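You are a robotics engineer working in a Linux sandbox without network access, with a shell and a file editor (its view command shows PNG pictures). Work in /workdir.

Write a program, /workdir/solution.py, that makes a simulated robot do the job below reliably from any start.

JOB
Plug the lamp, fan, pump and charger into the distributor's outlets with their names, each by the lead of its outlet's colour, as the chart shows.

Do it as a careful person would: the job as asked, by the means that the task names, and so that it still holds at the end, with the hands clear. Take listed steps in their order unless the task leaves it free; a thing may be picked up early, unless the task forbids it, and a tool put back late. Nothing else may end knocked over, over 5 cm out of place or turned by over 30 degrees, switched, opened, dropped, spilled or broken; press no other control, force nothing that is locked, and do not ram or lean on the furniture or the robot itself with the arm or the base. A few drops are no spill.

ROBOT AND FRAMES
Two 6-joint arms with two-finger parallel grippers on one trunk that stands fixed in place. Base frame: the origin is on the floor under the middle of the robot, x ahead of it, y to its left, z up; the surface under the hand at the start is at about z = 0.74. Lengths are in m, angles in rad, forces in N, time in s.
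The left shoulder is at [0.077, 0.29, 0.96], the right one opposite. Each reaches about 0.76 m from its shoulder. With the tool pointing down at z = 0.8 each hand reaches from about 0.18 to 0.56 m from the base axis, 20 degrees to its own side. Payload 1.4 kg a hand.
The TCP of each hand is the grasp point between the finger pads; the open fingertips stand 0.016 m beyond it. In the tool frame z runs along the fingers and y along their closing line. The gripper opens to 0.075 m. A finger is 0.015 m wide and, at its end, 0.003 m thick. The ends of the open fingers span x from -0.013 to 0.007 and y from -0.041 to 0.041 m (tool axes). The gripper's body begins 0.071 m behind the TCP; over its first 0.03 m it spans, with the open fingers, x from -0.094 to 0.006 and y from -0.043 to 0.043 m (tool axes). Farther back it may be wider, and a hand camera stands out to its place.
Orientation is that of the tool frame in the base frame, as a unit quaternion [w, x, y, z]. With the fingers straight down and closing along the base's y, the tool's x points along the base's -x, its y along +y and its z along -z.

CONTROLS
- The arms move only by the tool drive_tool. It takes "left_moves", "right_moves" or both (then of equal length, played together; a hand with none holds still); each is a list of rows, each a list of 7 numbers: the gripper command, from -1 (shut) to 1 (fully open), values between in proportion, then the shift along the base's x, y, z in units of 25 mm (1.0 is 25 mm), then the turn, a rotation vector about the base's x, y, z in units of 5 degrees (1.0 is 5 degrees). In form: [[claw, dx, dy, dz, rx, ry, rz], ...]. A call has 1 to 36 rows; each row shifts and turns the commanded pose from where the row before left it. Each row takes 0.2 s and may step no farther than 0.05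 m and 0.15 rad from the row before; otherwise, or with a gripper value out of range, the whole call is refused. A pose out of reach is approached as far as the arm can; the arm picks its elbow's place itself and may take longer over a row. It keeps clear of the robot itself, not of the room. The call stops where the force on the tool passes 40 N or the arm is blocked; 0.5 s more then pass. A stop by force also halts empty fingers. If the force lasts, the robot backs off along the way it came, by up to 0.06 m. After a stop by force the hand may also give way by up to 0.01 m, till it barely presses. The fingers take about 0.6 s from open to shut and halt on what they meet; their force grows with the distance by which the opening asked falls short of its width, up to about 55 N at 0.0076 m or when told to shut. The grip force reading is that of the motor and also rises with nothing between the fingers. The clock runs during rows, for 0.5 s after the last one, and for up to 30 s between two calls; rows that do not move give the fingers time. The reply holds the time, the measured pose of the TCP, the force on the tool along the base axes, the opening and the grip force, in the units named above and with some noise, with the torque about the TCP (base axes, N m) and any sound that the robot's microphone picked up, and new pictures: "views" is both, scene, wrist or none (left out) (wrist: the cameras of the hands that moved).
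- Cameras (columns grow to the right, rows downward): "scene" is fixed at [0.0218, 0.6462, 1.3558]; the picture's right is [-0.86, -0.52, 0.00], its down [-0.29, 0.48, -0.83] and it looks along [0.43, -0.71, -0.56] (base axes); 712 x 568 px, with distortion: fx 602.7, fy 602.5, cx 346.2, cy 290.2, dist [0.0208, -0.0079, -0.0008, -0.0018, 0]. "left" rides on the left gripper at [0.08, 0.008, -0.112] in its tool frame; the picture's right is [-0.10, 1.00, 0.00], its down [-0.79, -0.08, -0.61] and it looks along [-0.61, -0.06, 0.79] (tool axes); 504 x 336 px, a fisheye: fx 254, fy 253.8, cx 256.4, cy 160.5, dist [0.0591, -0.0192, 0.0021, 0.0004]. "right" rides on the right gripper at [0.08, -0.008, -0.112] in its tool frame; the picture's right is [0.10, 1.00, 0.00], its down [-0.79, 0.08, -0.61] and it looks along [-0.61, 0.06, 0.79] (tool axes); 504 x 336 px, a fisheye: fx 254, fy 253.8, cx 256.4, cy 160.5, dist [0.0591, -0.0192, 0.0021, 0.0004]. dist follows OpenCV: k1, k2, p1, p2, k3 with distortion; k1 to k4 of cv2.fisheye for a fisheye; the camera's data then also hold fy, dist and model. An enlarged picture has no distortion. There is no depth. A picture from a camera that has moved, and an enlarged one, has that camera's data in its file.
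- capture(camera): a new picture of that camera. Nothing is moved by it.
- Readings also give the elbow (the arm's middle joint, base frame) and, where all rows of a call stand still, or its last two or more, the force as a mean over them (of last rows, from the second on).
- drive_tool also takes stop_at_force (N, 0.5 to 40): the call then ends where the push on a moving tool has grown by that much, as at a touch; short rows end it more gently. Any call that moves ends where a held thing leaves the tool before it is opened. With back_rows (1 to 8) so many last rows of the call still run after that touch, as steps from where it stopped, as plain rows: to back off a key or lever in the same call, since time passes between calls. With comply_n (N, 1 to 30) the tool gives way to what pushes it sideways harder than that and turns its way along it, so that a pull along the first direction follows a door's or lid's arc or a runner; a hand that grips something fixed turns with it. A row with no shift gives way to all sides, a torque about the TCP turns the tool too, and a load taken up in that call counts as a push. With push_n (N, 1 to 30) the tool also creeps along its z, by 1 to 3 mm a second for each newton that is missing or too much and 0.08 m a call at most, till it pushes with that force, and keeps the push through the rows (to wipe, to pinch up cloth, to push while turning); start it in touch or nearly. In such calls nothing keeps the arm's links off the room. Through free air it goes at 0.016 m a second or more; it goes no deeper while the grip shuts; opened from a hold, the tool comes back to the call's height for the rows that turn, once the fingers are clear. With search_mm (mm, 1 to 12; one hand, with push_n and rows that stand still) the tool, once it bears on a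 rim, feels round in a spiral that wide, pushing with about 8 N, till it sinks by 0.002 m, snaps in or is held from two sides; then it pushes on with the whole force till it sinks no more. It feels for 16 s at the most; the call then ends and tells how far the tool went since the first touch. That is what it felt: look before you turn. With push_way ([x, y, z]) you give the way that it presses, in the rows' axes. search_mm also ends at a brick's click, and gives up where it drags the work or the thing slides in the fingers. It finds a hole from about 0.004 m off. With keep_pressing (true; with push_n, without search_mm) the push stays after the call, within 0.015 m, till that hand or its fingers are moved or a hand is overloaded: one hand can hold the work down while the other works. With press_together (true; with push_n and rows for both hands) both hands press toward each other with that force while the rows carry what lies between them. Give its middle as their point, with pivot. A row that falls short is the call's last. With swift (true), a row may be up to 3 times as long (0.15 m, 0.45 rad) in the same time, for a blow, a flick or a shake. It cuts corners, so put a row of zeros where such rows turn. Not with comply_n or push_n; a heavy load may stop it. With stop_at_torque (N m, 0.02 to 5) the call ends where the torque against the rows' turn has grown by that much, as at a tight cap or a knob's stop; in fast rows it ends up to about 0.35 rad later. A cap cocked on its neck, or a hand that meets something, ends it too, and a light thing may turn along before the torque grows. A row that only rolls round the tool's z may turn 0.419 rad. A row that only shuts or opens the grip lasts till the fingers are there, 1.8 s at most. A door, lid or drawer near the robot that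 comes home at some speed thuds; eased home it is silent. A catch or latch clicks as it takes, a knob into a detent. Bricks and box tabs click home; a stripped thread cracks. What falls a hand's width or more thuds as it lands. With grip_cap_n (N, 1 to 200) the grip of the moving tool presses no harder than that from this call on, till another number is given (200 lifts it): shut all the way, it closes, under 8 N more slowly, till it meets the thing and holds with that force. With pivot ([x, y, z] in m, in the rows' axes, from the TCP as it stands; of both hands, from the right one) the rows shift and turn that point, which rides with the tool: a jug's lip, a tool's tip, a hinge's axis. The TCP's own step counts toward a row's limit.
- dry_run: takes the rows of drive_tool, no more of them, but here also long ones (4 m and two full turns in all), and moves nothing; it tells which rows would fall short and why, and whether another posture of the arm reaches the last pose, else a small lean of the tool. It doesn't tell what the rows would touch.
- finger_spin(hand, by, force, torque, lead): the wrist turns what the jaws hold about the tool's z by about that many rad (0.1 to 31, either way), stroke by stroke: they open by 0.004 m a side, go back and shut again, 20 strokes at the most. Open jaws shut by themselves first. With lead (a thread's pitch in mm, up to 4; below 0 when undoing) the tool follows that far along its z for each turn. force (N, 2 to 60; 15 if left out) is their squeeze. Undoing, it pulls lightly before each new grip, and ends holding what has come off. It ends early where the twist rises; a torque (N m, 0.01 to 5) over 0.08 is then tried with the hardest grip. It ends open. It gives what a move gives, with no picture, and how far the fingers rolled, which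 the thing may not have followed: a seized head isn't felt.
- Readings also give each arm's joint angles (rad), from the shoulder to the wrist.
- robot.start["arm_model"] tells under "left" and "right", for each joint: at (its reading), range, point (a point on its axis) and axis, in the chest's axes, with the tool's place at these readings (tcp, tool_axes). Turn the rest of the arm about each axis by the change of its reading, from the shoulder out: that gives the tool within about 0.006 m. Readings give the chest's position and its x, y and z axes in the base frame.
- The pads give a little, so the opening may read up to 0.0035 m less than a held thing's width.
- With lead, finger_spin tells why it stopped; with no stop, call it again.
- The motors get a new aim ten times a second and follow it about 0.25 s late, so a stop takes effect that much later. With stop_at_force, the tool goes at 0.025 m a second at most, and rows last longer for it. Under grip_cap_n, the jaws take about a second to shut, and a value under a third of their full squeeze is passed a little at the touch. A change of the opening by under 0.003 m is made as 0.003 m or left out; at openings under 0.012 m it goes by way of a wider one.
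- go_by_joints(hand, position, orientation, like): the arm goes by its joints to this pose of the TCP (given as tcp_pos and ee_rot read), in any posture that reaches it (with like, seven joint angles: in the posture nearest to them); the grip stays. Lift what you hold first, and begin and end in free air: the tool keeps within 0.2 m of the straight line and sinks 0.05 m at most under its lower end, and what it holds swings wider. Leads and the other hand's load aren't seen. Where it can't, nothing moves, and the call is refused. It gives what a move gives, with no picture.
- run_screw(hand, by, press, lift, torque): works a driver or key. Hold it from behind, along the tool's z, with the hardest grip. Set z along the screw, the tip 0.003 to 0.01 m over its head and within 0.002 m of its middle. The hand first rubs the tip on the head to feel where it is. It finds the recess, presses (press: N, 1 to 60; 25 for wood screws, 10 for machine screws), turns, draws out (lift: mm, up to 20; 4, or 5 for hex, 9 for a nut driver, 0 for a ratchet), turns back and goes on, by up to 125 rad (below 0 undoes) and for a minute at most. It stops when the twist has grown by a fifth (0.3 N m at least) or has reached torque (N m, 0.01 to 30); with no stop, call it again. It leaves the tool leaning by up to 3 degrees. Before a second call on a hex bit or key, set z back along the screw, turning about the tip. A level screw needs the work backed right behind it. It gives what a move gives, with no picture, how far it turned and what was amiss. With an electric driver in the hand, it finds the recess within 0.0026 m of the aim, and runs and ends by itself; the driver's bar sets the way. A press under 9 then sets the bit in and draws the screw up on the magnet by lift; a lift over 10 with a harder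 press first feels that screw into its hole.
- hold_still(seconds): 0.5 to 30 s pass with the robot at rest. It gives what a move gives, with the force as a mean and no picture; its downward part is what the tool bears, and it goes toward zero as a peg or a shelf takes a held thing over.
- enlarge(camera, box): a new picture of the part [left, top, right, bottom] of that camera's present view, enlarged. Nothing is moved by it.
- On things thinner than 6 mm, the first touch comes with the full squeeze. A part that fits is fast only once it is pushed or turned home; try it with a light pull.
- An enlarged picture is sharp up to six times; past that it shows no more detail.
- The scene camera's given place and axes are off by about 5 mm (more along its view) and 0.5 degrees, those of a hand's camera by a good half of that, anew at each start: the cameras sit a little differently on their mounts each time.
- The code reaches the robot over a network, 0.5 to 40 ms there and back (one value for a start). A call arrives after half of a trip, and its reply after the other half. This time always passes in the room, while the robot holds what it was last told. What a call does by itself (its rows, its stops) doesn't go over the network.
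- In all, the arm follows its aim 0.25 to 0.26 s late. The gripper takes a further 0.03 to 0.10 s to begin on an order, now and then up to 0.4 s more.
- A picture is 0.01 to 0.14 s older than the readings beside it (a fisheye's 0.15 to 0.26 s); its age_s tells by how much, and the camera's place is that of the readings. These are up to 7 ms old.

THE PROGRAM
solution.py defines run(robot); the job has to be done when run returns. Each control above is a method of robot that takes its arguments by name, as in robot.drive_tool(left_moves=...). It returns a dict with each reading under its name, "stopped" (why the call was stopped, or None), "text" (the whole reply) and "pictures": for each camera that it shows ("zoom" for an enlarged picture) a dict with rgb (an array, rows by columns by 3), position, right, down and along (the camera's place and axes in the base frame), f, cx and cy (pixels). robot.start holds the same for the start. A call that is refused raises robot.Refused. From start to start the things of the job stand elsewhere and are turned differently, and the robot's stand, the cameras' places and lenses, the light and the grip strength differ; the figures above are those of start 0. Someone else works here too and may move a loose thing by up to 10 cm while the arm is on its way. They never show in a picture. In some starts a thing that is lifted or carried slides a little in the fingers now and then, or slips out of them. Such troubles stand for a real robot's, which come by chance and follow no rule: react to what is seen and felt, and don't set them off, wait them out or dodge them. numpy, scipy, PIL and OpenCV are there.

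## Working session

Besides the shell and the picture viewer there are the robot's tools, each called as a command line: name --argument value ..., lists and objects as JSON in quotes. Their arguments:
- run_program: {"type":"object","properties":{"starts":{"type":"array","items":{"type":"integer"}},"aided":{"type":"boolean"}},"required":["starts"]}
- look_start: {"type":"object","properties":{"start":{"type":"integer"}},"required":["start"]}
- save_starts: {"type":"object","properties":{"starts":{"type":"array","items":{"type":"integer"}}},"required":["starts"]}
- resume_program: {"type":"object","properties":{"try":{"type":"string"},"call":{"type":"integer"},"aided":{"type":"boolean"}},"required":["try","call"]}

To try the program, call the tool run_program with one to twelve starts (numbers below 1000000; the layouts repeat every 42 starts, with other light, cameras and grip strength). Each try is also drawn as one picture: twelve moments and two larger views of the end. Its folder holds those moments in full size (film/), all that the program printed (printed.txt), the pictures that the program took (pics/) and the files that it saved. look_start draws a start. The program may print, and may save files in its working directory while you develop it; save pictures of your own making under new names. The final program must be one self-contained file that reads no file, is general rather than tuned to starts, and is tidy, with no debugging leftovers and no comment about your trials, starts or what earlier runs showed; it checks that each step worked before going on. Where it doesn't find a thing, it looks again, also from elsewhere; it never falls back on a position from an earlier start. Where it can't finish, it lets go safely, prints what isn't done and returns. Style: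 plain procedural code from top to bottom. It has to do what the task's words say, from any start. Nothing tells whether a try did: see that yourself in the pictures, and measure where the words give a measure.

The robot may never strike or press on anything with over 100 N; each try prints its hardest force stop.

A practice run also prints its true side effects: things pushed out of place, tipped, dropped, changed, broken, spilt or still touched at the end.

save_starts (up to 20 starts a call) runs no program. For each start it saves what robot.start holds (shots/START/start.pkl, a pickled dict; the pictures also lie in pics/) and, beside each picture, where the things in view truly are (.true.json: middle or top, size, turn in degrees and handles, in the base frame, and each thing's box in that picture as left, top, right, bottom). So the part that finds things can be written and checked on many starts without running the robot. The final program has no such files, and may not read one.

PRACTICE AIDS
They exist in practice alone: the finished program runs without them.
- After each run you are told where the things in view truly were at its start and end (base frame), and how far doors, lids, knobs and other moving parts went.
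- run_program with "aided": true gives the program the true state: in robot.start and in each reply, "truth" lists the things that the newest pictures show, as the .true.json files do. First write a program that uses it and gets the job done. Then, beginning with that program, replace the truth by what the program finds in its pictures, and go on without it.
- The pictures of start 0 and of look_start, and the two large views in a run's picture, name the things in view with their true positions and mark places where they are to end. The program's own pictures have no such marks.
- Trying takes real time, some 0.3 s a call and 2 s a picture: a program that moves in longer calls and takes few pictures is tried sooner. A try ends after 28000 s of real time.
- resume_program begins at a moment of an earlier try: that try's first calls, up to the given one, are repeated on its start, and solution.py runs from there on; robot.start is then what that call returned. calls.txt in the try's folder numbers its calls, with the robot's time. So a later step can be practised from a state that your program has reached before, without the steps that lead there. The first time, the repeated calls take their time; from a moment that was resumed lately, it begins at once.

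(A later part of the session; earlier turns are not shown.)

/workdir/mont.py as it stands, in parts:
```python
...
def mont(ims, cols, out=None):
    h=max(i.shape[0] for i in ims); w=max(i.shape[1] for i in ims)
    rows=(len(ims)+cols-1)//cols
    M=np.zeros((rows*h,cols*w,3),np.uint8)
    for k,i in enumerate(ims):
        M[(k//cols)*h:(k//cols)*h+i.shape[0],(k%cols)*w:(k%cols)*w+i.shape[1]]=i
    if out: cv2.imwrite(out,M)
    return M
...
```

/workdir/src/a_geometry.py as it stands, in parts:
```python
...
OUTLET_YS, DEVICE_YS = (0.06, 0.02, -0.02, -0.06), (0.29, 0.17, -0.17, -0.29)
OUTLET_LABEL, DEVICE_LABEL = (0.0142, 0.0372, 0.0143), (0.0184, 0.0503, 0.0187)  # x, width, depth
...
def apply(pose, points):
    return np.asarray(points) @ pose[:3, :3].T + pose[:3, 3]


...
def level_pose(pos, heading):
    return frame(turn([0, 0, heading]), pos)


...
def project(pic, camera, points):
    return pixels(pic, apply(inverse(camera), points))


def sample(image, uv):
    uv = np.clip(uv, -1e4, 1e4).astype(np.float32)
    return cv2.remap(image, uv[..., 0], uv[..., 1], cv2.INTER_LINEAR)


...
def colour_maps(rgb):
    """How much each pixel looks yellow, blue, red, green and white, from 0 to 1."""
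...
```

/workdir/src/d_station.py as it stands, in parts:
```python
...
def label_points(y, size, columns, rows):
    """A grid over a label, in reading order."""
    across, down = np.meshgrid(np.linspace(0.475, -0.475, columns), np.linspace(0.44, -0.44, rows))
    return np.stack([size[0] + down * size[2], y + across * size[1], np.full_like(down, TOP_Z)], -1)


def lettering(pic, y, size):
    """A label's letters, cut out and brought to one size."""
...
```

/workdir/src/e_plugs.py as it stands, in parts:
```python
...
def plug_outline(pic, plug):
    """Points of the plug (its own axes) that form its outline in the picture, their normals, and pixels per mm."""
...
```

```bash
cd /workdir && cat src/c_locate.py src/d_station.py
```

```text
# ---------------------------------------------------------------- locating a hand's camera on the bench

def bench_edges(colours):
    """Points on the outlines of labels and rings: place, way inward, way along and kind."""
    rows = []

    def label(y, size, kind):
        middle, width, depth = np.array([size[0], y, TOP_Z]), size[1], size[2]
        for side in (-1, 1):
            for t in np.linspace(-0.4, 0.4, 7):
                rows.append([*(middle + [side * depth / 2, t * width, 0]), -side, 0, 0, 0, 1, 0, kind])
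            for t in (-0.25, 0, 0.25):
                rows.append([*(middle + [t * depth, side * width / 2, 0]), 0, -side, 0, 1, 0, 0, kind])

    def ring(y, radius, kind, count):
        for angle in np.arange(count) * 2 * np.pi / count:
            c, s = np.cos(angle), np.sin(angle)
            rows.append([0, y + radius * c, SOCKET_Z + radius * s, 0, -c, -s, 0, -s, c, kind])

    for kind, y in zip(colours, OUTLET_YS):
        label(y, OUTLET_LABEL, kind)
        ring(y, 0.0111, kind, 20)
        ring(y, 0.00355, METAL, 12)
    for y in DEVICE_YS:
        label(y, DEVICE_LABEL, WHITE)
        ring(y, 0.00355, METAL, 16)
    rows = np.array(rows)
    return {"at": rows[:, :3], "inward": rows[:, 3:6], "along": rows[:, 6:9], "kind": rows[:, 9].astype(int)}


def peak_offsets(strength, offsets, reach):
    """For each row the best peak near the middle: its sub-pixel offset, its index and whether it is a true peak."""
    index = np.argmax((strength * np.exp(-0.5 * (offsets / reach) ** 2))[:, 1:-1], 1) + 1
    rows = np.arange(len(index))
    a, b, c = strength[rows, index - 1], strength[rows, index], strength[rows, index + 1]
    fine = np.clip(0.5 * (a - c) / np.minimum(a - 2 * b + c, -1e-6), -1, 1)
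    return offsets[index] + fine * (offsets[1] - offsets[0]), index, (b >= a) & (b >= c)


def find_edges(pic, camera, edges, reach):
    """Looks across each model edge for the true one; gives points, normals and which were found."""
    channels = np.array([[.5, .5, 0], [0, 0, 1], [1, 0, 0], [0, 1, 0], [.33, .34, .33], [.33, .34, .33]])
    kind = edges["kind"]
    uv = project(pic, camera, edges["at"])
    along = project(pic, camera, edges["at"] + 1e-3 * edges["along"]) - uv
    along /= np.linalg.norm(along, axis=1, keepdims=True) + 1e-12
    normal = np.stack([along[:, 1], -along[:, 0]], 1)
    per_mm = (normal * (project(pic, camera, edges["at"] + 1e-3 * edges["inward"]) - uv)).sum(1)
    normal *= np.sign(per_mm)[:, None]
    offsets = np.arange(-reach - 2, reach + 2.01, 0.5)
    across = uv[:, None] + offsets[None, :, None] * normal[:, None]
    image = pic["rgb"].astype(np.float32)
    value = sum((sample(image, across + k * along[:, None]) * channels[kind][:, None]).sum(2) for k in (-1, 0, 1)) / 3
    step = value[:, 6:-2] - value[:, 2:-6]
    ridge = value[:, 4:-4] - np.maximum(value[:, 8:], value[:, :-8])
    strength = np.where((kind == METAL)[:, None], ridge, step)
    offset, index, found = peak_offsets(strength, offsets[4:-4], reach)
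    rows = np.arange(len(kind))
    point = uv + offset[:, None] * normal
    hue = sample(pic["maps"][..., :4], (point + 1.5 * normal)[:, None])[:, 0]
    inside = sample(image, (point + 1.5 * normal)[:, None])[:, 0]
    fits = np.where(kind < WHITE, hue[rows, np.minimum(kind, 3)] > 0.2, inside.min(1) > 0.75 * inside.max(1))
    fits &= (strength[rows, index] > 18) & (value[rows, index] < 0.62 * value[rows, index + 8]) & (abs(per_mm) > 0.25)
    found &= np.where(kind == METAL, (strength[rows, index] > 6) & (abs(per_mm) > 1.3), fits)
    found &= ((uv > 4) & (uv < np.array(image.shape[1::-1]) - 5)).all(1)
    return point, normal, found


def robust_fit(misses, guess, mean, cov, scale):
    """Gauss-Newton with outliers played down; gives the fit, the data's information and the misses."""
    prior = np.linalg.inv(cov)
    for _ in range(4):
        miss = misses(guess)
        jacobian = np.stack([(misses(guess + 1e-5 * e) - miss) / 1e-5 for e in np.eye(len(guess))], 1)
        weight = 1 / (1 + (miss / scale) ** 2) ** 2
        information = jacobian.T @ (jacobian * weight[:, None])
        guess = guess - np.linalg.solve(information + prior, jacobian.T @ (weight * miss) + prior @ (guess - mean))
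    return guess, information, miss


def rough_error(pic, camera, about, edges, mean, cov):
    """A random search for the pose error that lays the model's colours on the picture's."""
    used = (edges["kind"] < METAL) & (np.arange(len(edges["kind"])) % 3 == 0)
    kind, at, inward = edges["kind"][used], edges["at"][used], edges["inward"][used]
    spread, random = np.linalg.cholesky(cov), np.random.default_rng(0)
    trials = random.normal(size=(12000, 6))
    for round_, blur in enumerate((2, 1.5, 1, 1, 0.7, 0.5)):
        maps = cv2.GaussianBlur(pic["maps"], (0, 0), blur)
        maps[[0, -1]], maps[:, [0, -1]] = 0, 0
        errors = mean + trials @ spread.T
        rots = Rotation.from_rotvec(errors[:, :3]).as_matrix()
        contrast = 0
        for points, sign in ((at + 0.002 * inward, 1), (at - 0.005 * inward, -1)):
            moved = (points[None] - about - errors[:, None, 3:]) @ rots + about
            uv = np.clip(np.rint(project(pic, camera, moved)), 0, np.array(maps.shape[1::-1]) - 1).astype(int)
            contrast = contrast + sign * maps[uv[..., 1], uv[..., 0], kind[None]]
        score = np.maximum(contrast, 0).sum(1) - 0.5 * (trials ** 2).sum(1)
        best = trials[np.argsort(-score)[:30]]
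        trials = np.r_[best, best[random.integers(30, size=2500)] + random.normal(size=(2500, 6)) * 0.25 * 0.7 ** round_]
    return mean + spread @ best[0]


def locate(job, hand, pics, mean, cov):
    """Fixes the hand's true pose from pictures at its present posture, starting from the expected error.

    Each picture gets its camera's pose on the bench. Gives the error and a sighting (None if too little matched).
    """
    about, edges = true_pose(job, hand, REST)[:3, 3], job["edges"]
    cameras = [job["bench"] @ camera_pose(pic) for pic in pics]
    error = mean
    if np.trace(cov[:3, :3]) > 0.025 ** 2:
        error = rough_error(pics[0], cameras[0], about, edges, mean, cov)
    for reach in (5, 3, 2):
        found = [find_edges(pic, nudged(camera, error, about), edges, reach * np.sqrt(pic["f"] / 254))
                 for pic, camera in zip(pics, cameras)]

        def misses(change):
            return np.concatenate([
                ((project(pic, nudged(camera, change, about), edges["at"][ok]) - point[ok]) * normal[ok]).sum(1)
                for pic, camera, (point, normal, ok) in zip(pics, cameras, found)])

        error, information, miss = robust_fit(misses, error, mean, cov, max(0.7, reach / 3))
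    matched, sighting = int((abs(miss) < 1).sum()), None
    if matched >= 20:
        loose = information + np.linalg.inv(25 * cov)
        alone = mean + np.linalg.solve(loose, (information + np.linalg.inv(cov)) @ (error - mean))
        sighting = {"joints": read_joints(job, hand), "reading": read_pose(job, hand), "matched": matched,
                    "pose": true_pose(job, hand, alone), "cov": np.linalg.inv(loose)}
    else:
        error = mean
    for pic, camera in zip(pics, cameras):
        pic["camera"] = nudged(camera, error, about)
    log(job, f"   locate {hand} n={matched} err={np.round(np.degrees(error[:3]), 1)} {np.round(error[3:] * 1e3, 1)} new={np.round(np.degrees((error - mean)[:3]), 1)} {np.round((error - mean)[3:] * 1e3, 1)}")
    return error, sighting


def picture(job, hand):
    """The hand camera's newest picture, with its colour maps."""
    pic = (job["reply"].get("pictures") or {}).get(hand) or job["robot"].capture(camera=hand)["pictures"][hand]
    return dict(pic, maps=colour_maps(pic["rgb"]))


def enlarge(job, hand, pic, points):
    """An enlarged picture that takes in these points, as the located picture shows them."""
    uv = project(pic, pic["camera"], points)
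    size = np.array(pic["rgb"].shape[1::-1])
    half = np.clip(np.ptp(uv, axis=0).max() / 2 + 5, 20, size.min() / 2 - 1)
    middle = np.clip((uv.min(0) + uv.max(0)) / 2, half, size - 1 - half)
    box = [int(round(v)) for v in (*(middle - half), *(middle + half))]
    zoom = job["robot"].enlarge(camera=hand, box=box)["pictures"]["zoom"]
    return dict(zoom, maps=colour_maps(zoom["rgb"]),
                camera=pic["camera"] @ inverse(camera_pose(pic)) @ camera_pose(zoom))


def look(job, hand, points=None):
    """Takes a located picture, enlarged round the points if there are any. Gives it and the hand's error."""
    arm, joints = job[hand], read_joints(job, hand)
    mean, cov = expected_error(job, hand, joints)
    pics = [picture(job, hand)]
    error, sighting = locate(job, hand, pics, mean, cov)
    if points is not None:
        pics.append(enlarge(job, hand, pics[0], points))
        error, sighting = locate(job, hand, pics, mean, cov)
    if sighting:
        arm["sightings"] = [s for s in arm["sightings"] if np.abs(s["joints"] - joints).max() > 0.05][-30:] + [sighting]
        learn_errors(job, hand)
    log(job, pics)
    return pics[-1], error


# ---------------------------------------------------------------- finding the station and reading its labels

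def spot_distributor(pic):
    """Looks for the row of coloured labels and rings. Gives the bench frame as seen and the outlets' colours."""
    cell = 0.004
    xs, ys = np.meshgrid(np.arange(0.0, 0.95, cell), np.arange(-0.75, 0.75, cell), indexing="ij")
    top, face = (cv2.GaussianBlur(sample(pic["maps"], project(
        pic, camera_pose(pic), np.stack([xs, ys, np.full_like(xs, TABLE_Z + z)], -1))), (0, 0), 1.2)
        for z in (TOP_Z, SOCKET_Z))
    best = (0, None, None)
    for yaw in np.radians(np.arange(-72, 73, 4)):
        def seen_at(image, x, y):
            return np.roll(image, tuple(-np.rint((turn([0, 0, yaw]) @ [x, y, 0])[:2] / cell).astype(int)), (0, 1))

        slots = np.stack([np.sqrt(seen_at(top[..., :4], OUTLET_LABEL[0], y) * seen_at(face[..., :4], 0, y))
                          for y in OUTLET_YS], 2)
        score = np.minimum(slots.max(2).sum(2), slots.max(3).sum(2))
        score *= 1 + 0.3 * sum(seen_at(top[..., WHITE], DEVICE_LABEL[0], y) for y in DEVICE_YS)
        i, j = np.unravel_index(score.argmax(), score.shape)
        colours = linear_sum_assignment(-slots[i, j])[1]
        if score[i, j] > best[0] and np.sort(slots[i, j][np.arange(4), colours])[1] > 0.1:
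            best = (score[i, j], inverse(level_pose([xs[i, j], ys[i, j], TABLE_Z], yaw)), colours.tolist())
    return best[1:]


def sight_station(job, hand):
    """Looks for the distributor from several places until the hand's camera is located on it."""
    arm = job[hand]
    for x, y, heading, lean in ((0.36, 0.17, -15, 25), (0.3, 0.22, -20, 10), (0.34, 0.1, 0, 20), (0.3, 0.25, -50, 20),
                                (0.28, 0.25, 25, 10), (0.3, 0.3, 50, 10), (0.42, 0.15, -15, 35)):
        pose = tool_pose([x, y * arm["side"], TABLE_Z + 0.21], np.radians(heading) * arm["side"], np.radians(lean))
        swing(job, hand, solve_joints(arm, pose), views="wrist")
        pic = picture(job, hand)
        bench, colours = spot_distributor(pic)
        if bench is None:
            continue
        job.update(bench=bench, colours=colours, edges=bench_edges(colours))
        about_distributor = np.eye(6)
        about_distributor[3:, :3] = np.cross(np.eye(3), true_pose(job, hand, REST)[:3, 3]).T
        cov = about_distributor @ np.diag([0.05, 0.05, 0.04, 0.008, 0.008, 0.012]) ** 2 @ about_distributor.T
        sighting = locate(job, hand, [pic], REST, cov)[1]
        log(job, [pic])
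        if sighting and sighting["matched"] >= 75:
            arm["sightings"] = [sighting]
            return True
    return False


def find_station(job):
    """Sets the bench frame so that both hands' readings agree with where they saw themselves."""
    park(job, "right")
    for hand in HANDS:
        found = sight_station(job, hand)
        if not found:
            return False
        if hand == "left":
            park(job, hand)
    read, seen = (np.array([job[hand]["sightings"][0][key][:3, 3] for hand in HANDS]) for key in ("reading", "pose"))
    rot = turn([0, 0, np.arctan2(*(seen[0] - seen[1])[1::-1]) - np.arctan2(*(read[0] - read[1])[1::-1])])
    job["bench"] = frame(rot, np.r_[(seen.mean(0) - rot @ read.mean(0))[:2], -TABLE_Z])
    for hand in HANDS:
        learn_errors(job, hand)
    log(job, f"bench {np.round(inverse(job['bench'])[:3, 3], 3)} yaw {-np.degrees(heading_of(job['bench'])):.1f} colours {job['colours']}")
    return True


def label_points(y, size, columns, rows):
    """A grid over a label, in reading order."""
    across, down = np.meshgrid(np.linspace(0.475, -0.475, columns), np.linspace(0.44, -0.44, rows))
    return np.stack([size[0] + down * size[2], y + across * size[1], np.full_like(down, TOP_Z)], -1)


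def lettering(pic, y, size):
    """A label's letters, cut out and brought to one size."""
    patch = sample(pic["rgb"].astype(np.float32), project(pic, pic["camera"], label_points(y, size, 128, 44)))
    ground = np.median(np.concatenate([patch[:3], patch[-3:]]).reshape(-1, 3), 0)
    ink = np.linalg.norm(patch - ground, axis=2)
    ink = np.clip(ink / (np.percentile(ink, 95) + 1e-6), 0, 1)
    rows, columns = np.flatnonzero((ink > 0.5).mean(1) > 0.12), np.flatnonzero((ink > 0.5).mean(0) > 0.05)
    if len(rows) and len(columns):
        ink = ink[rows[0]:rows[-1] + 1, columns[0]:columns[-1] + 1]
    ink = cv2.GaussianBlur(cv2.resize(ink, (64, 16), interpolation=cv2.INTER_AREA), (0, 0), 1.0)
    ink -= ink.mean()
    return ink.ravel() / (np.linalg.norm(ink) + 1e-6)


def read_labels(job):
    """Pairs each outlet with the device whose label has the same lettering, and lists the eight sockets."""
    likeness = np.zeros((4, 4))
    for round_ in range(3):
        names = {}
        for ys, size in ((DEVICE_YS[2:], DEVICE_LABEL), (OUTLET_YS, OUTLET_LABEL), (DEVICE_YS[:2], DEVICE_LABEL)):
            views = [(hand, tool_pose([x, np.mean(ys) + y, 0.15], heading, 0.3))
                     for x, y, heading in ((-0.05, 0, 0), (-0.09, 0.06, -0.4), (-0.09, -0.06, 0.4), (-0.2, 0.15, -0.6))
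                     for hand in (HANDS if np.mean(ys) > 0 else HANDS[::-1])]
            views = [view for view in views if posture(job, *view) is not None]
            if not views:
                return False
            hand, pose = views[round_ % len(views)]
            travel(job, hand, shifted(pose, z=0.02 * round_), views="wrist")
            zoom = look(job, hand, np.concatenate([label_points(y, size, 2, 2).reshape(-1, 3) for y in ys]))[0]
            names.update({y: lettering(zoom, y, size) for y in ys})
        likeness += [[names[outlet] @ names[device] for device in DEVICE_YS] for outlet in OUTLET_YS]
        ranked = sorted((likeness[np.arange(4), list(order)].sum(), order) for order in itertools.permutations(range(4)))
        log(job, f"labels {ranked[-1][1]} margin {ranked[-1][0] - ranked[-2][0]:.2f} {np.round(likeness, 2).tolist()}")
        if ranked[-1][0] - ranked[-2][0] > 0.25:
            job["sockets"] = [{"colour": colour, "y": y, "kind": kind, "done": False, "failures": 0}
                              for colour, outlet, device in zip(job["colours"], OUTLET_YS, ranked[-1][1])
                              for y, kind in ((outlet, "outlet"), (DEVICE_YS[device], "device"))]
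            return True
    return False
```

```bash
cd /workdir && cat src/e_plugs.py src/x_collect.py src/z_debug.py
```

```text
# ---------------------------------------------------------------- seeing plugs

def plug_shapes():
    """Surface points of a plug's rounded body and of its cord sleeve."""
    ways = np.array([way for way in itertools.product(range(-2, 3), repeat=3) if max(map(abs, way)) == 2], float)
    ways /= np.linalg.norm(ways, axis=1, keepdims=True)
    inner = np.array([BODY_FRONT, HALF_WIDTH, HALF_WIDTH]) - 0.003
    body = [corner * inner + 0.003 * way for corner in np.array(list(itertools.product((-1, 1), repeat=3)))
            for way in ways if (corner * way >= 0).all()]
    sleeve = [[x, radius * np.cos(angle), radius * np.sin(angle)]
              for x, radius in ((-BODY_FRONT, 0.005), (-0.026, 0.0029)) for angle in np.arange(16) * np.pi / 8]
    return np.array(body), np.array(sleeve)


PLUG_SHAPES = plug_shapes()


def plug_outline(pic, plug):
    """Points of the plug (its own axes) that form its outline in the picture, their normals, and pixels per mm."""
    hulls = []
    for shape in PLUG_SHAPES:
        uv = project(pic, pic["camera"], apply(plug, shape)).astype(np.float32)
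        order = cv2.convexHull(uv, returnPoints=False)[:, 0]
        hulls.append((shape[order], uv[order]))
    per_mm = pic["f"] / np.linalg.norm(plug[:3, 3] - pic["camera"][:3, 3]) / 1000
    points, normals = [], []
    for (shape, uv), (_, other_hull) in zip(hulls, hulls[::-1]):
        side = np.roll(uv, -1, 0) - uv
        length = np.linalg.norm(side, axis=1)
        ends = np.cumsum(length)
        for place in np.linspace(0, ends[-1], int(min(ends[-1] / max(per_mm, 1.0), 200)), endpoint=False):
            i = int(np.searchsorted(ends, place, side="right"))
            share = 1 - (ends[i] - place) / length[i]
            point = shape[i] + share * (shape[(i + 1) % len(shape)] - shape[i])
            covered = cv2.pointPolygonTest(other_hull, tuple(map(float, uv[i] + share * side[i])), True) > -per_mm
            if not covered and point[0] > -0.025:
                normal = np.array([-side[i, 1], side[i, 0]]) / length[i]
                points.append(point)
                normals.append(normal * np.sign(normal @ (uv.mean(0) - uv[i])))
    return np.array(points).reshape(-1, 3), np.array(normals).reshape(-1, 2), per_mm


def find_outline(pic, plug, colour, reach_mm, held):
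    """Looks across the plug's expected outline for where its colour ends."""
    points, normal, per_mm = plug_outline(pic, plug)
    if held:
        clear_of_fingers = (abs(points[:, 1]) < 0.0055) | (points[:, 0] < -0.011)
        points, normal = points[clear_of_fingers], normal[clear_of_fingers]
    if len(points) < 8:
        return points[:0], normal[:0], normal[:0], per_mm, 1
    uv = project(pic, pic["camera"], apply(plug, points))
    reach = max(2.0, reach_mm * per_mm)
    offsets = np.arange(-reach - 2, reach + 2.01, 0.5)
    across = uv[:, None] + offsets[None, :, None] * normal[:, None]
    along = np.stack([-normal[:, 1], normal[:, 0]], 1)
    tint = np.array([[.5, .5, -1], [-.5, -.5, 1], [1, -.7, -.3], [-.5, 1, -.5]], np.float32)[colour]
    image = pic["rgb"].astype(np.float32) @ tint
    value = sum(sample(image, across + k * along[:, None]) for k in (-1, 0, 1)) / 3
    hue = sample(np.ascontiguousarray(pic["maps"][..., colour]), across)
    strength = (value[:, 6:-2] - value[:, 2:-6]) * (0.2 + ramp(hue[:, 8:] - hue[:, :-8], 0.0, 0.3))
    offset, index, found = peak_offsets(strength, offsets[4:-4], reach)
    found &= (strength[np.arange(len(uv)), index] > 7) & ((uv > 3) & (uv < np.array(image.shape[::-1]) - 4)).all(1)
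    return points[found], (uv + offset[:, None] * normal)[found], normal[found], per_mm, len(uv)


def fit_plug(pic, colour, plug, spread, held=False):
    """Lays the plug's outline on the picture, from a pose that is known to within spread (the plug's own axes).

    Gives the pose and the share of the outline that fits.
    """
    axes = np.kron(np.eye(2), plug[:3, :3])
    cov, change = axes @ np.diag(spread) ** 2 @ axes.T, REST
    for reach in (4, 2, 1, 0.7):
        points, uv, normal, per_mm, count = find_outline(pic, nudged(plug, change), colour, reach, held)

        def misses(guess):
            off = project(pic, pic["camera"], apply(nudged(plug, guess), points)) - uv
            return (off * normal).sum(1) / np.hypot(0.5, 0.12 * per_mm)

        change, _, miss = robust_fit(misses, change, REST, cov, 1.2 + 2.5 * (reach - 0.7))
    return nudged(plug, change), (abs(miss) < 2).sum() / count


def without(pic, plugs):
    """The picture's four colour maps, with these plugs blanked out."""
    maps = pic["maps"][..., :4].copy()
    for plug in plugs:
        uv = project(pic, pic["camera"], apply(plug, np.concatenate(PLUG_SHAPES) * [1.05, 1.25, 1.25]))
        cv2.fillConvexPoly(maps, cv2.convexHull(np.rint(np.clip(uv, -5e3, 5e3)).astype(np.int32)), (0, 0, 0, 0))
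    return maps


def colour_share(pic, colour, plug):
    """How much of the plug's upper side shows its colour."""
    top = np.array([[[x, y, 0.004] for x in np.linspace(-0.012, 0.012, 13) for y in (-0.003, 0, 0.003)]])
    return float(sample(pic["maps"], project(pic, pic["camera"], apply(plug, top)))[..., colour].mean())


def seated_pose(socket):
    return level_pose([-BODY_FRONT, socket["y"], SOCKET_Z], 0)


def plug_template(heading, cell):
    """Weights that favour a plug's body and sleeve seen from above, with no colour beside or before it."""
    a, b = np.meshgrid(*[np.arange(-16, 17) * cell] * 2, indexing="ij")
    x, y = a * np.cos(heading) + b * np.sin(heading), abs(b * np.cos(heading) - a * np.sin(heading))
    parts = ((1, (abs(x) < 0.015) & (y < 0.006)), (0.25, (abs(x + 0.024) < 0.006) & (y < 0.003)),
             (-0.25, (abs(x - 0.026) < 0.005) & (y < 0.005)), (-0.4, (abs(x) < 0.012) & (abs(y - 0.014) < 0.003)))
    return sum(weight * part / part.sum() for weight, part in parts).astype(np.float32)


def find_plugs(job, pic, colour):
    """The loose plugs of one colour that a located picture shows, each with its pose and how well it fits."""
    cell, headings = 0.002, np.arange(24) * np.pi / 12
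    xs, ys = np.meshgrid(np.arange(-0.32, 0.16, cell), np.arange(-0.5, 0.58, cell), indexing="ij")
    maps = without(pic, [seated_pose(socket) for socket in job["sockets"] if socket["done"]])
    plan = sample(np.ascontiguousarray(maps[..., colour]),
                  project(pic, pic["camera"], np.stack([xs, ys, np.full_like(xs, HALF_WIDTH)], -1)))
    plan[(xs > 0.03) & (abs(ys) < 0.33) | (xs > 0) & (abs(ys) < 0.09)] = 0
    scores = np.stack([cv2.filter2D(plan, -1, plug_template(heading, cell)) for heading in headings])
    best, found = scores.max(0), []
    for _ in range(5):
        i, j = np.unravel_index(best.argmax(), best.shape)
        if best[i, j] < 0.35:
            break
        heading = headings[scores[:, i, j].argmax()]
        fits = [fit_plug(pic, colour, level_pose([xs[i, j], ys[i, j], HALF_WIDTH], heading + flip),
                         [0.12, 0.07, 0.2, 0.005, 0.005, 0.0015]) for flip in (0, np.pi)]
        pose, share = fits[int(fits[1][1] > fits[0][1] + 0.04)]
        log(job, f"      {COLOURS[colour]} score {best[i, j]:.2f} at {np.round(pose[:3, 3], 3)} {np.degrees(heading_of(pose)):.0f} shares {fits[0][1]:.2f} {fits[1][1]:.2f} fill {colour_share(pic, colour, pose):.2f}", 2)
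        best[np.hypot(xs - xs[i, j], ys - ys[i, j]) < 0.013] = 0
        shown = colour_share(pic, colour, pose)
        if share > 0.5 and shown > 0.4 and all(distance(pose, plug["pose"]) > 0.012 for plug in found):
            found.append({"colour": colour, "pose": pose, "fit": share, "shown": shown})
    return found


def survey_poses(hand, round_):
    """Places to look down on the table from, the best first; later rounds look from elsewhere."""
    side = 1 if hand == "left" else -1
    x, y, heading = ((-0.18, 0.17, 0), (-0.1, 0.08, 30), (-0.12, 0.27, -35), (-0.2, 0.08, -20))[round_ % 4]
    return [tool_pose([x + dx, (y + dy) * side, 0.2], np.radians(heading) * side, lean)
            for dx, dy, lean in ((0, 0, -0.05), (0, 0, 0.1), (0.05, 0, 0.1), (0, -0.08, 0.1), (-0.05, -0.08, 0.3),
                                 (0.05, 0.08, 0.1), (-0.1, -0.15, 0.3))]


def survey(job, round_):
    """Looks over the table with both hands. Gives the loose plugs and the pictures."""
    plugs, pics = [], []
    for hand in sorted(HANDS, key=lambda h: job[h]["parked"]):
        set_opening(job, hand, 0.075)
        pose = next((p for p in survey_poses(hand, round_) if posture(job, hand, p) is not None), None)
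        if pose is not None and travel(job, hand, pose, views="wrist"):
            pics.append(look(job, hand)[0])
            for colour in {socket["colour"] for socket in job["sockets"] if not socket["done"]}:
                for plug in find_plugs(job, pics[-1], colour):
                    plugs.append(dict(plug, rank=plug["fit"] + plug["shown"] - distance(plug["pose"], pics[-1]["camera"])))
    loose = []
    for plug in sorted(plugs, key=lambda p: -p["rank"]):
        same = [p for p in loose if p["colour"] == plug["colour"]]
        if len(same) < len(open_sockets(job, plug["colour"])) and all(distance(plug["pose"], p["pose"]) > 0.013 for p in same):
            loose.append(plug)
    log(job, "survey " + " ".join(f"{COLOURS[p['colour']][0]}({p['pose'][0, 3]:.3f},{p['pose'][1, 3]:.3f},{np.degrees(heading_of(p['pose'])):.0f},{p['fit']:.2f},{p['shown']:.2f})" for p in loose))
    return loose, pics


def open_sockets(job, colour):
    return [socket for socket in job["sockets"] if socket["colour"] == colour and not socket["done"]]


def run(robot):
    job = {"robot": robot, "reply": robot.start, "bench": shifted(np.eye(4), -1, 0, -TABLE_Z)}
    job.update({hand: arm_from_start(robot.start, hand) for hand in HANDS})
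    t0=time.time()
    print(find_station(job), time.time()-t0, job['reply']['time'])
    print(read_labels(job), time.time()-t0, job['reply']['time'])
    survey(job, 0); print(time.time()-t0, job['reply']['time'])


import pickle, time, os, traceback
SHOTS = []
def true_plugs(job):
    return [t for t in job["reply"].get("truth") or [] if "plug" in t["name"]]
def log(job, what, level=1):
    if isinstance(what, str):
        with open("log.txt", "a") as f:
            f.write(f"{job['reply']['time']:6.1f} {what}\n")
        return
    if isinstance(what, list):
        keep = []
        for p in what:
            q = {k: v for k, v in p.items() if k not in ("maps", "rgb")}
            q["png"] = cv2.imencode(".png", p["rgb"])[1]
            keep.append(q)
        with open("log.pkl", "ab") as f:
            pickle.dump(dict(time=job["reply"]["time"], pics=keep, truth=job["reply"].get("truth"), bench=job["bench"],
                             sockets=[dict(s) for s in job.get("sockets", [])],
                             reply={k: v for k, v in job["reply"].items() if k not in ("pictures", "truth")}), f)
```

```bash
cd /workdir && cat src/exp2.py src/exp3.py src/exp1.py; cat show.py mont.py; ls runs; cat runs/013_start2/log.txt | grep -v score
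```

```text
import pickle
def log(s): print(s)
STILL=np.zeros(6)
def run(robot):
    job={'robot':robot,'reply':robot.start,'bench':inverse(frame(np.eye(3),[0.485,0.010,0.74]))}
    for h in HANDS: job[h]=arm_from_start(robot.start,h)
    h='left'; set_opening(job,h,0); arm=job[h]
    K=np.array([95,95,95,12,10,10.])
    drive(job,h,[STILL]*3)
    cmd=read_pose(job,h); home=cmd.copy(); tip=np.array([-0.032,0,0.025]); tip0=apply(home,tip)
    def aim(F,dy=0,dz=0):
        q=read_joints(job,h); now=read_pose(job,h)
        goal=nudged(home,np.array([0,0,0,apply(now,tip)[0]-tip0[0],dy,dz]))
        qd=solve_joints(arm,goal,q); T,J=forward(arm,qd)
        f=np.array([F,0,0]); tau=J.T@np.r_[np.cross(T[:3,:3]@tip,f),f]
        return forward(arm,qd+tau/K)[0]
    def show(F,r):
        now=read_pose(job,h); d=difference(now,home)
        t=[(t['centre'],t['yaw'],t['tilt']) for t in r['truth'] if t['name']=='green plug' and t['centre'][2]>0.76]
        print(F,r['time'],'tip',((apply(now,tip)-tip0)*1e3).round(1),'rot',np.degrees(d[:3]).round(1),r.get(h+'_mean force'),r[h+'_force'],r[h+'_wrist_torque'],t,[l for l in r['text'].split('\n') if not l.startswith(('left','right','chest','time'))][:3])
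    def step(F,dy=0,dz=0,n=2):
        nonlocal cmd
        new=aim(F,dy,dz)
        ch=difference(new,cmd); m=max(n,len(straight_steps(ch,0.03))); cmd=new
        show(F,drive(job,h,[ch/m]*m+[STILL]*2,views='wrist'))
    for F in (0.5,1,2,4,7,10): step(F,0,-0.001)
    F0=10
    for F in (14,18,22,26):
        a,b=aim(F0,0,-0.001),aim(F,0,-0.001); ch=difference(b,a); ch[3]=0
        show(F,drive(job,h,[ch*s for s in (.2,.17,.15,.12,.1,.08,.07,.06,.05)]+[STILL]*6,views='wrist',push_n=F,push_way=[1,0,0]))
        F0=F
        if job['reply']['stopped']: break
        show('hold',drive(job,h,[STILL]*2,views='wrist'))
        if job['reply']['stopped']: break
    robot.enlarge(camera='left',box=[200,100,320,220])

import pickle
def log(s): print(s)
STILL=np.zeros(6)
def run(robot):
    job={'robot':robot,'reply':robot.start,'bench':inverse(frame(np.eye(3),[0.485,0.010,0.74]))}
    for h in HANDS: job[h]=arm_from_start(robot.start,h)
    h='left'; set_opening(job,h,0); arm=job[h]
    K=np.array([88,88,88,11,11,11.])
    drive(job,h,[STILL]*3)
    cmd=read_pose(job,h); home=cmd.copy(); tip=np.array([-0.032,0,0.025]); tip0=apply(home,tip)
    def aim(F,dy=0,dz=0):
        q=read_joints(job,h); now=read_pose(job,h)
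        goal=nudged(home,np.array([0,0,0,apply(now,tip)[0]-tip0[0],dy,dz]))
        qd=solve_joints(arm,goal,q); T,J=forward(arm,qd)
        f=np.array([F,0,0]); tau=J.T@np.r_[np.cross(T[:3,:3]@tip,f),f]
        return forward(arm,qd+tau/K)[0]
    def show(F,r):
        now=read_pose(job,h); d=difference(now,home)
        t=[(t['centre'],t['yaw'],t['tilt']) for t in r['truth'] if t['name']=='green plug' and t['centre'][2]>0.76]
        print(F,r['time'],'tip',((apply(now,tip)-tip0)*1e3).round(1),'rot',np.degrees(d[:3]).round(1),r.get(h+'_mean force'),r[h+'_force'],r[h+'_wrist_torque'],t,[l for l in r['text'].split('\n') if not l.startswith(('left','right','chest','time'))][:3])
    def step(F,dy=0,dz=0,n=2):
        nonlocal cmd
        new=aim(F,dy,dz)
        ch=difference(new,cmd); m=max(n,len(straight_steps(ch,0.03))); cmd=new
        show(F,drive(job,h,[ch/m]*m+[STILL]*2,views='wrist'))
    for F in (0.5,2,7): step(F,0,0)
    def ramp(Fs):
        nonlocal cmd
        st=[]
        for F in Fs:
            new=aim(F); st.append(difference(new,cmd)); cmd=new
        r=drive(job,h,st+[STILL]*2,views='wrist'); show(Fs,r)
        if r['stopped']: cmd=read_pose(job,h)
    ramp([9,11,13,15,15,15,12,9,6,3])
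    ramp([6,9,12,15,18,20,22,24,26,26,26,23,20,17,14,11,8,5,2,0])
    ramp([-2,-4,-6]);ramp([-8]);ramp([-10]);ramp([-7,-4,-2,0])

import pickle
def log(s): print(s)
STILL=np.zeros(6)
def go(job,hand,goal,pace=0.04,views='none',still=2,**o):
    reading,j=reading_for(job,hand,goal,read_joints(job,hand))
    r=drive(job,hand,straight_steps(difference(reading,read_pose(job,hand)),pace)+[STILL]*still,views=views,**o)
    d=difference(read_pose(job,hand),reading)
    log(f"{r['time']} go {hand} {np.round(goal[:3,3],3)} miss {np.round(np.degrees(d[:3]),1)} {np.round(d[3:]*1e3,1)} F {r[hand+'_force']} w {r[hand+'_grip_width']} {r['stopped']}")
    return r
def run(robot):
    job={'robot':robot,'reply':robot.start,'bench':inverse(frame(np.eye(3),[0.485,0.010,0.74]))}
    for h in HANDS: job[h]=arm_from_start(robot.start,h)
    job['edges']=bench_edges({0:.06,1:.02,2:-.02,3:-.06},[.29,.17,-.17,-.29])
    D=[]
    def look(h,goal,pts=None,margin=20,views='wrist',**o):
        r=go(job,h,goal,views=views,**o); p=r['pictures'][h]; T=locate(job,h,[p]); pics=[p]
        if pts is not None: pics.append(enlarge(job,h,p,pts,margin)); T=locate(job,h,pics)
        D.append(dict(T=T,pics=[{k:v for k,v in q.items() if k!='maps'} for q in pics],truth=r.get('truth'),w=r[h+'_grip_width'],scene=r['pictures'].get('scene'))); return T
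    h='left'; lean=np.radians(20); set_opening(job,h,0.03)
    look(h,tool_pose([-0.1,0.2,0.18],0,0.1))
    look(h,tool_pose([-0.08,0.25,0.10],0,lean))
    t=[t for t in robot.start['truth'] if t['name']=='green plug'][0]; c=apply(job['bench'],t['centre']); a=np.radians(t['yaw']+90); d=np.array([np.cos(a),np.sin(a),0]); print(t)
    tip=np.array([-0.002,0,0.016])
    G=tool_pose([0,0,0],a,lean); G[:3,3]=c-0.004*d+[0,0,-0.004]-G[:3,:3]@tip
    up=lambda T,z:nudged(T,np.array([0,0,0,0,0,z]))
    look(h,up(G,0.05),[c],50)
    look(h,G,[c],50,pace=0.01)
    set_opening(job,h,0); drive(job,h,[STILL]*4)
    T=look(h,G,[c],30)
    pin=inverse(T)@frame(turn([0,0,a]),c+0.026*d); print('pin in tool',pin.round(4))
    look(h,up(G,0.06),[c+[0,0,0.06]],30)
    S=lambda x:frame(np.eye(3),[x,0.17,SOCKET_Z])@inverse(pin)
    def tr():
        for t in job['reply']['truth']:
            if t['name']=='green plug' and t['centre'][2]>0.76: print('      TRUE',t['centre'],t['yaw'],t['tilt'])
    go(job,h,up(S(-0.05),0.04))
    look(h,S(-0.015),[[-0.02,0.17,SOCKET_Z]],40); tr()
    look(h,S(-0.004),[[-0.02,0.17,SOCKET_Z]],40,pace=0.005); tr()
    look(h,S(-0.004),[[-0.02,0.17,SOCKET_Z]],40,pace=0.005); tr()
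    for k in range(14):
        r=drive(job,h,[np.array([0,0,0,0.003,0,0])]+[STILL]*2,views='wrist')
        print(k,r[h+'_tcp_pos'],r[h+'_mean force'],r['stopped'],[l for l in r['text'].split('\n') if 'sound' in l or 'click' in l],[k for k in r if 'sound' in k]); tr()
        if r[h+'_mean force'][0]<-28: break
    print(r['text'])
    p=r['pictures'][h]; T=locate(job,h,[p]); z=enlarge(job,h,p,[[-0.02,0.17,SOCKET_Z]],40)
    pickle.dump(D,open('log.pkl','wb'))
import sys,pickle,numpy as np,cv2,glob
for f in ('core','plug'): exec(open(f'/workdir/src/{f}.py').read(),globals())
from mont import mont
def log(s): print(s)
def up(p): return p['rgb'][::-1,::-1,::-1].copy()
def drawplug(p,P,k=1,im=None):
    if im is None: im=cv2.resize(p['rgb'][...,::-1],None,fx=k,fy=k)
    pts=plug_outline(p,P)[0]
    for a in project(p,p['camera'],apply(P,np.r_[pts,[[0.027,0,0]]])): cv2.circle(im,(int((a[0]+.5)*k),int((a[1]+.5)*k)),1,(255,0,255),-1)
    return im
import sys, cv2, numpy as np
def mont(ims, cols, out=None):
    h=max(i.shape[0] for i in ims); w=max(i.shape[1] for i in ims)
    rows=(len(ims)+cols-1)//cols
    M=np.zeros((rows*h,cols*w,3),np.uint8)
    for k,i in enumerate(ims):
        M[(k//cols)*h:(k//cols)*h+i.shape[0],(k%cols)*w:(k%cols)*w+i.shape[1]]=i
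    if out: cv2.imwrite(out,M)
    return M
if __name__=='__main__':
    mont([cv2.imread(f) for f in sys.argv[3:]], int(sys.argv[2]), sys.argv[1])
004_start0
005_start0
005_start13
005_start9
006_start0
007_start0
008_start0
009_start0
010_start0
011_start0
012_start0
013_start13
013_start2
013_start22
013_start24
   4.1    locate left n=162 err=[0.9 0.3 0.2] [  3.4 -13.5  -1.2] new=[0.9 0.3 0.2] [  3.4 -13.5  -1.2]
   9.7    locate right n=168 err=[-0.3 -1.  -0.1] [-14.6 -13.1   6.9] new=[-0.3 -1.  -0.1] [-14.6 -13.1   6.9]
   9.7 bench [0.482 0.012 0.74 ] yaw 0.4 colours [0, 1, 2, 3]
  13.3    locate right n=131 err=[-1.1 -1.3  0.7] [-1.9  1.2  5.8] new=[-0.7 -0.5  0.2] [-2.9  1.5 -1.1]
  13.3    locate right n=192 err=[-0.9 -1.8  0.8] [-2.5  0.1  4.7] new=[-0.5 -0.9  0.4] [-3.5  0.3 -2.1]
  16.0    locate right n=179 err=[-0.6 -1.6  0.8] [-5.3  3.1  2.4] new=[-0.5  0.1  0. ] [-2.2  0.6 -2.8]
  16.0    locate right n=125 err=[-0.5 -1.5  0.7] [-4.2  2.4  2.3] new=[-0.4  0.3  0. ] [-1.1 -0.1 -2.8]
  21.5    locate left n=135 err=[0.8 0.2 0.6] [-2.3  0.7 -2.7] new=[ 0.  -0.2  0. ] [-1.4  1.1 -1.3]
  21.5    locate left n=201 err=[ 0.8 -0.3  0.6] [-3.2  0.1 -3.6] new=[ 0.  -0.7  0.1] [-2.3  0.5 -2.2]
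  21.5 labels (0, 2, 3, 1) margin 0.06 [[-0.13, 0.12, 0.1, 0.04], [0.39, 0.2, 0.95, -0.0], [-0.1, 0.01, -0.16, 0.13], [0.04, 0.97, 0.23, 0.05]]
  26.1    locate right n=135 err=[-0.8 -1.7  0.7] [-3.3  0.9  4.5] new=[-0.1 -0.1 -0.1] [-0.5 -0.1  0.7]
  26.1    locate right n=176 err=[-0.6 -1.7  0.6] [-4.3  0.1  4.5] new=[ 0.1 -0.2 -0.1] [-1.5 -0.9  0.7]
  31.4    locate left n=183 err=[ 1.2 -0.5  0.7] [-0.7  1.9 -5.1] new=[0.5 0.  0.2] [ 0.9  2.3 -1.5]
  31.4    locate left n=351 err=[ 1.2 -0.8  0.7] [-1.7  1.1 -5.9] new=[ 0.5 -0.3  0.2] [-0.1  1.6 -2.4]
  34.5    locate left n=125 err=[ 0.8 -0.1  0.7] [-2.9  0.2 -3.2] new=[-0.  -0.1  0.1] [ 0.8 -0.2  0.5]
  34.5    locate left n=182 err=[ 0.8 -0.3  0.8] [-4.3 -0.1 -3.8] new=[ 0.  -0.3  0.2] [-0.6 -0.5 -0.1]
  34.5 labels (0, 2, 3, 1) margin 0.71 [[0.86, 0.13, 0.57, 0.04], [0.79, 0.19, 1.94, 0.08], [-0.1, -0.08, -0.35, -0.22], [0.05, 1.04, 0.47, -0.1]]
  37.1    locate left n=82 err=[ 1.  -0.7  0.5] [-2.2  0.3 -3.7] new=[-0.  -0.1  0.2] [0.6 0.2 0.4]
  43.6    locate right n=65 err=[-0.7 -2.1  0.8] [-1.   0.1  2.8] new=[-0.3 -0.3 -0.2] [2.1 0.3 0.4]
  43.6 survey y(-0.094,-0.192,-115,0.91,1.00) b(-0.081,0.205,96,0.88,1.00) r(-0.114,-0.278,-91,0.88,1.00) b(-0.126,0.200,97,0.85,1.00) r(-0.159,-0.277,-91,0.86,1.00) y(-0.053,-0.211,-116,0.88,1.00) g(-0.026,0.378,96,0.89,1.00) g(0.018,0.385,-88,0.56,1.00)
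```

View /workdir/start0/pics/000_scene.png

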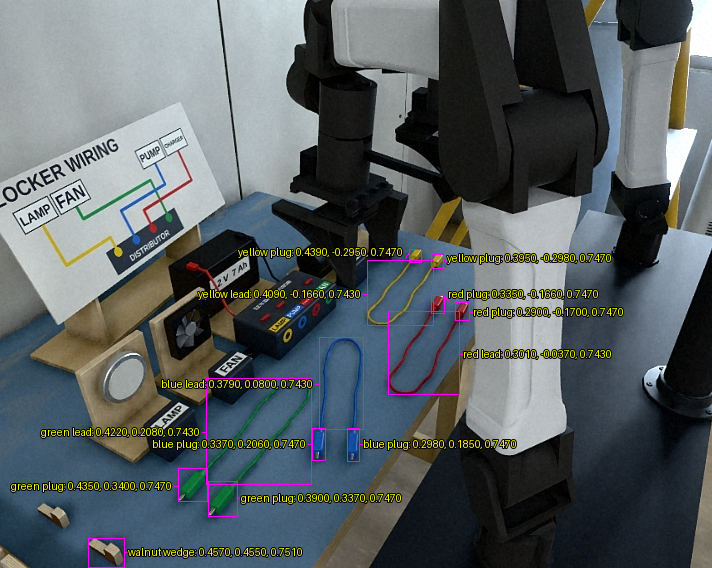

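```bash
cd /workdir && cat > dev.py <<'EOF'
import sys,pickle,glob,numpy as np,cv2,time
for f in sorted(glob.glob('/workdir/src/[a-h]_*.py')): exec(open(f).read(),globals())
from mont import mont
def log(job,what,level=1):
    if isinstance(what,str) and level<=LEVEL: print(what)
LEVEL=1
def load(run):
    out=[]
    with open(f'/workdir/runs/{run}/log.pkl','rb') as f:
        while True:
            try: out.append(pickle.load(f))
            except EOFError: break
    return out
def dec(p):
    q=dict(p); q['rgb']=cv2.imdecode(p['png'],1); q['maps']=colour_maps(q['rgb']); return q
def bgr(p,k=1): return cv2.resize(np.ascontiguousarray(p['rgb'][...,::-1]),None,fx=k,fy=k)
def drawplug(p,P,im,k=1,col=(255,0,255)):
    pts=plug_outline(p,P)[0]
    for a in project(p,p['camera'],apply(P,np.r_[pts,[[0.027,0,0]]])): cv2.circle(im,(int((a[0]+.5)*k),int((a[1]+.5)*k)),1,col,-1)
    return im
def truth_plugs(e):
    out=[]
    for t in e['truth'] or []:
        if 'plug' in t['name']:
            out.append((t['name'].split()[0],e['bench']@level_pose(t['centre'],np.radians(t['yaw']+90)),t.get('tilt')))
    return out
EOF
cat > t4.py <<'EOF'
from dev import *
ims=[]
for run in ('013_start2','013_start13','013_start22','013_start24'):
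    L=load(run)
    k=0
    for e in L:
        if len(e['pics'])==2:
            z=dec(e['pics'][1])
            ys,size=((DEVICE_YS[2:], DEVICE_LABEL), (OUTLET_YS, OUTLET_LABEL), (DEVICE_YS[:2], DEVICE_LABEL))[k%3]; k+=1
            for y in ys:
                patch=sample(z['rgb'],project(z,z['camera'],label_points(y,size,128,44)))
                ink=lettering(z,y,size).reshape(16,64); ink=cv2.resize(np.clip(ink*1500+100,0,255).astype(np.uint8),(128,32))
                ims.append(np.r_[patch[...,::-1],np.dstack([ink]*3),np.zeros((4,128,3),np.uint8)])
mont(ims,8,'v/a.png')
EOF
rm -f v/*.png; python3 t4.py
```

```text
(no output)
```

View /workdir/v/a.png

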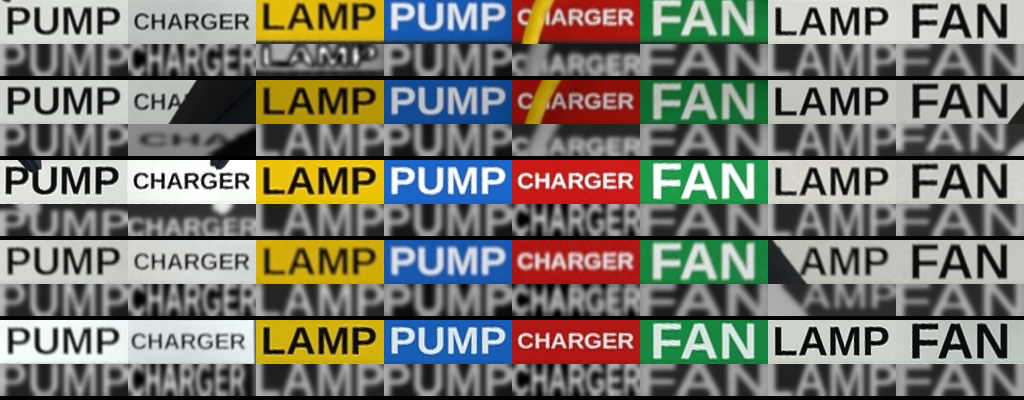

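```bash
cd /workdir && python3 - <<'EOF'
s=open('src/d_station.py').read()
a=s.index('def lettering'); b=s.index('def read_labels')
s=s[:a]+'''def lettering(pic, y, size):
    """A label's ink, whatever its colour, on a grid of one size."""
    patch = sample(pic["rgb"].astype(np.float32), project(pic, pic["camera"], label_points(y, size, 128, 44)))
    ink = np.linalg.norm(patch - np.median(patch.reshape(-1, 3), 0), axis=2)
    return cv2.GaussianBlur(np.clip(ink / (np.percentile(ink, 85) + 1e-6), 0, 1).astype(np.float32), (0, 0), 1.2)


def likeness_of(a, b):
    """How well two letterings agree, allowing for a small shift and stretch."""
    return max(cv2.matchTemplate(a, cv2.resize(b, None, fx=scale, fy=scale)[6:-6, 8:-8], cv2.TM_CCOEFF_NORMED).max()
               for scale in (0.96, 1.0, 1.04))


'''+s[b:]
s=s.replace("[[names[outlet] @ names[device] for device","[[likeness_of(names[outlet], names[device]) for device")
open('src/d_station.py','w').write(s)
EOF
cat > t4.py <<'EOF'
from dev import *
for run in ('013_start2','013_start13','013_start22','013_start24'):
    L=load(run)
    k=0; names={}
    for e in L:
        if len(e['pics'])==2:
            z=dec(e['pics'][1])
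            ys,size=((DEVICE_YS[2:], DEVICE_LABEL), (OUTLET_YS, OUTLET_LABEL), (DEVICE_YS[:2], DEVICE_LABEL))[k%3]; k+=1
            for y in ys: names[y]=lettering(z,y,size)
            if k%3==0:
                M=np.array([[likeness_of(names[o],names[d]) for d in DEVICE_YS] for o in OUTLET_YS])
                ranked = sorted((M[np.arange(4), list(order)].sum(), order) for order in itertools.permutations(range(4)))
                print(run,ranked[-1][1],round(ranked[-1][0]-ranked[-2][0],2),M.round(2).tolist())
EOF
python3 t4.py | sed 's/0000[0-9]*//g; s/9999[0-9]*//g' | cut -c1-330
```

```text
013_start2 (0, 2, 3, 1) 0.85 [[0.95, 0.18, 0.57, 0.40], [0.50, 0.23, 0.97, 0.34], [0.18, 0.25, 0.31, 0.75], [0.27, 0.97, 0.33, 0.34]]
013_start2 (0, 2, 3, 1) 0.91 [[0.97, 0.18, 0.52, -0.0], [0.50, 0.23, 0.97, -0.00], [0.25, 0.25, 0.28, 0.31], [0.27, 0.95, 0.31, 0.09]]
013_start13 (0, 2, 3, 1) 0.88 [[0.97, 0.18, 0.5, 0.41], [0.52, 0.25, 0.93, 0.40], [0.3, 0.2, 0.40, 0.93], [0.27, 0.97, 0.33, 0.34]]
013_start22 (0, 2, 3, 1) 0.81 [[0.77, 0.20, 0.56, 0.4], [0.38, 0.25, 0.98, 0.46], [0.25, 0.2, 0.41, 0.93], [0.18, 0.97, 0.33, 0.31]]
013_start24 (0, 2, 3, 1) 0.9 [[0.97, 0.18, 0.55, 0.43], [0.50, 0.25, 0.98, 0.38], [0.28, 0.20, 0.43, 0.93], [0.25, 0.97, 0.34, 0.38]]
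```

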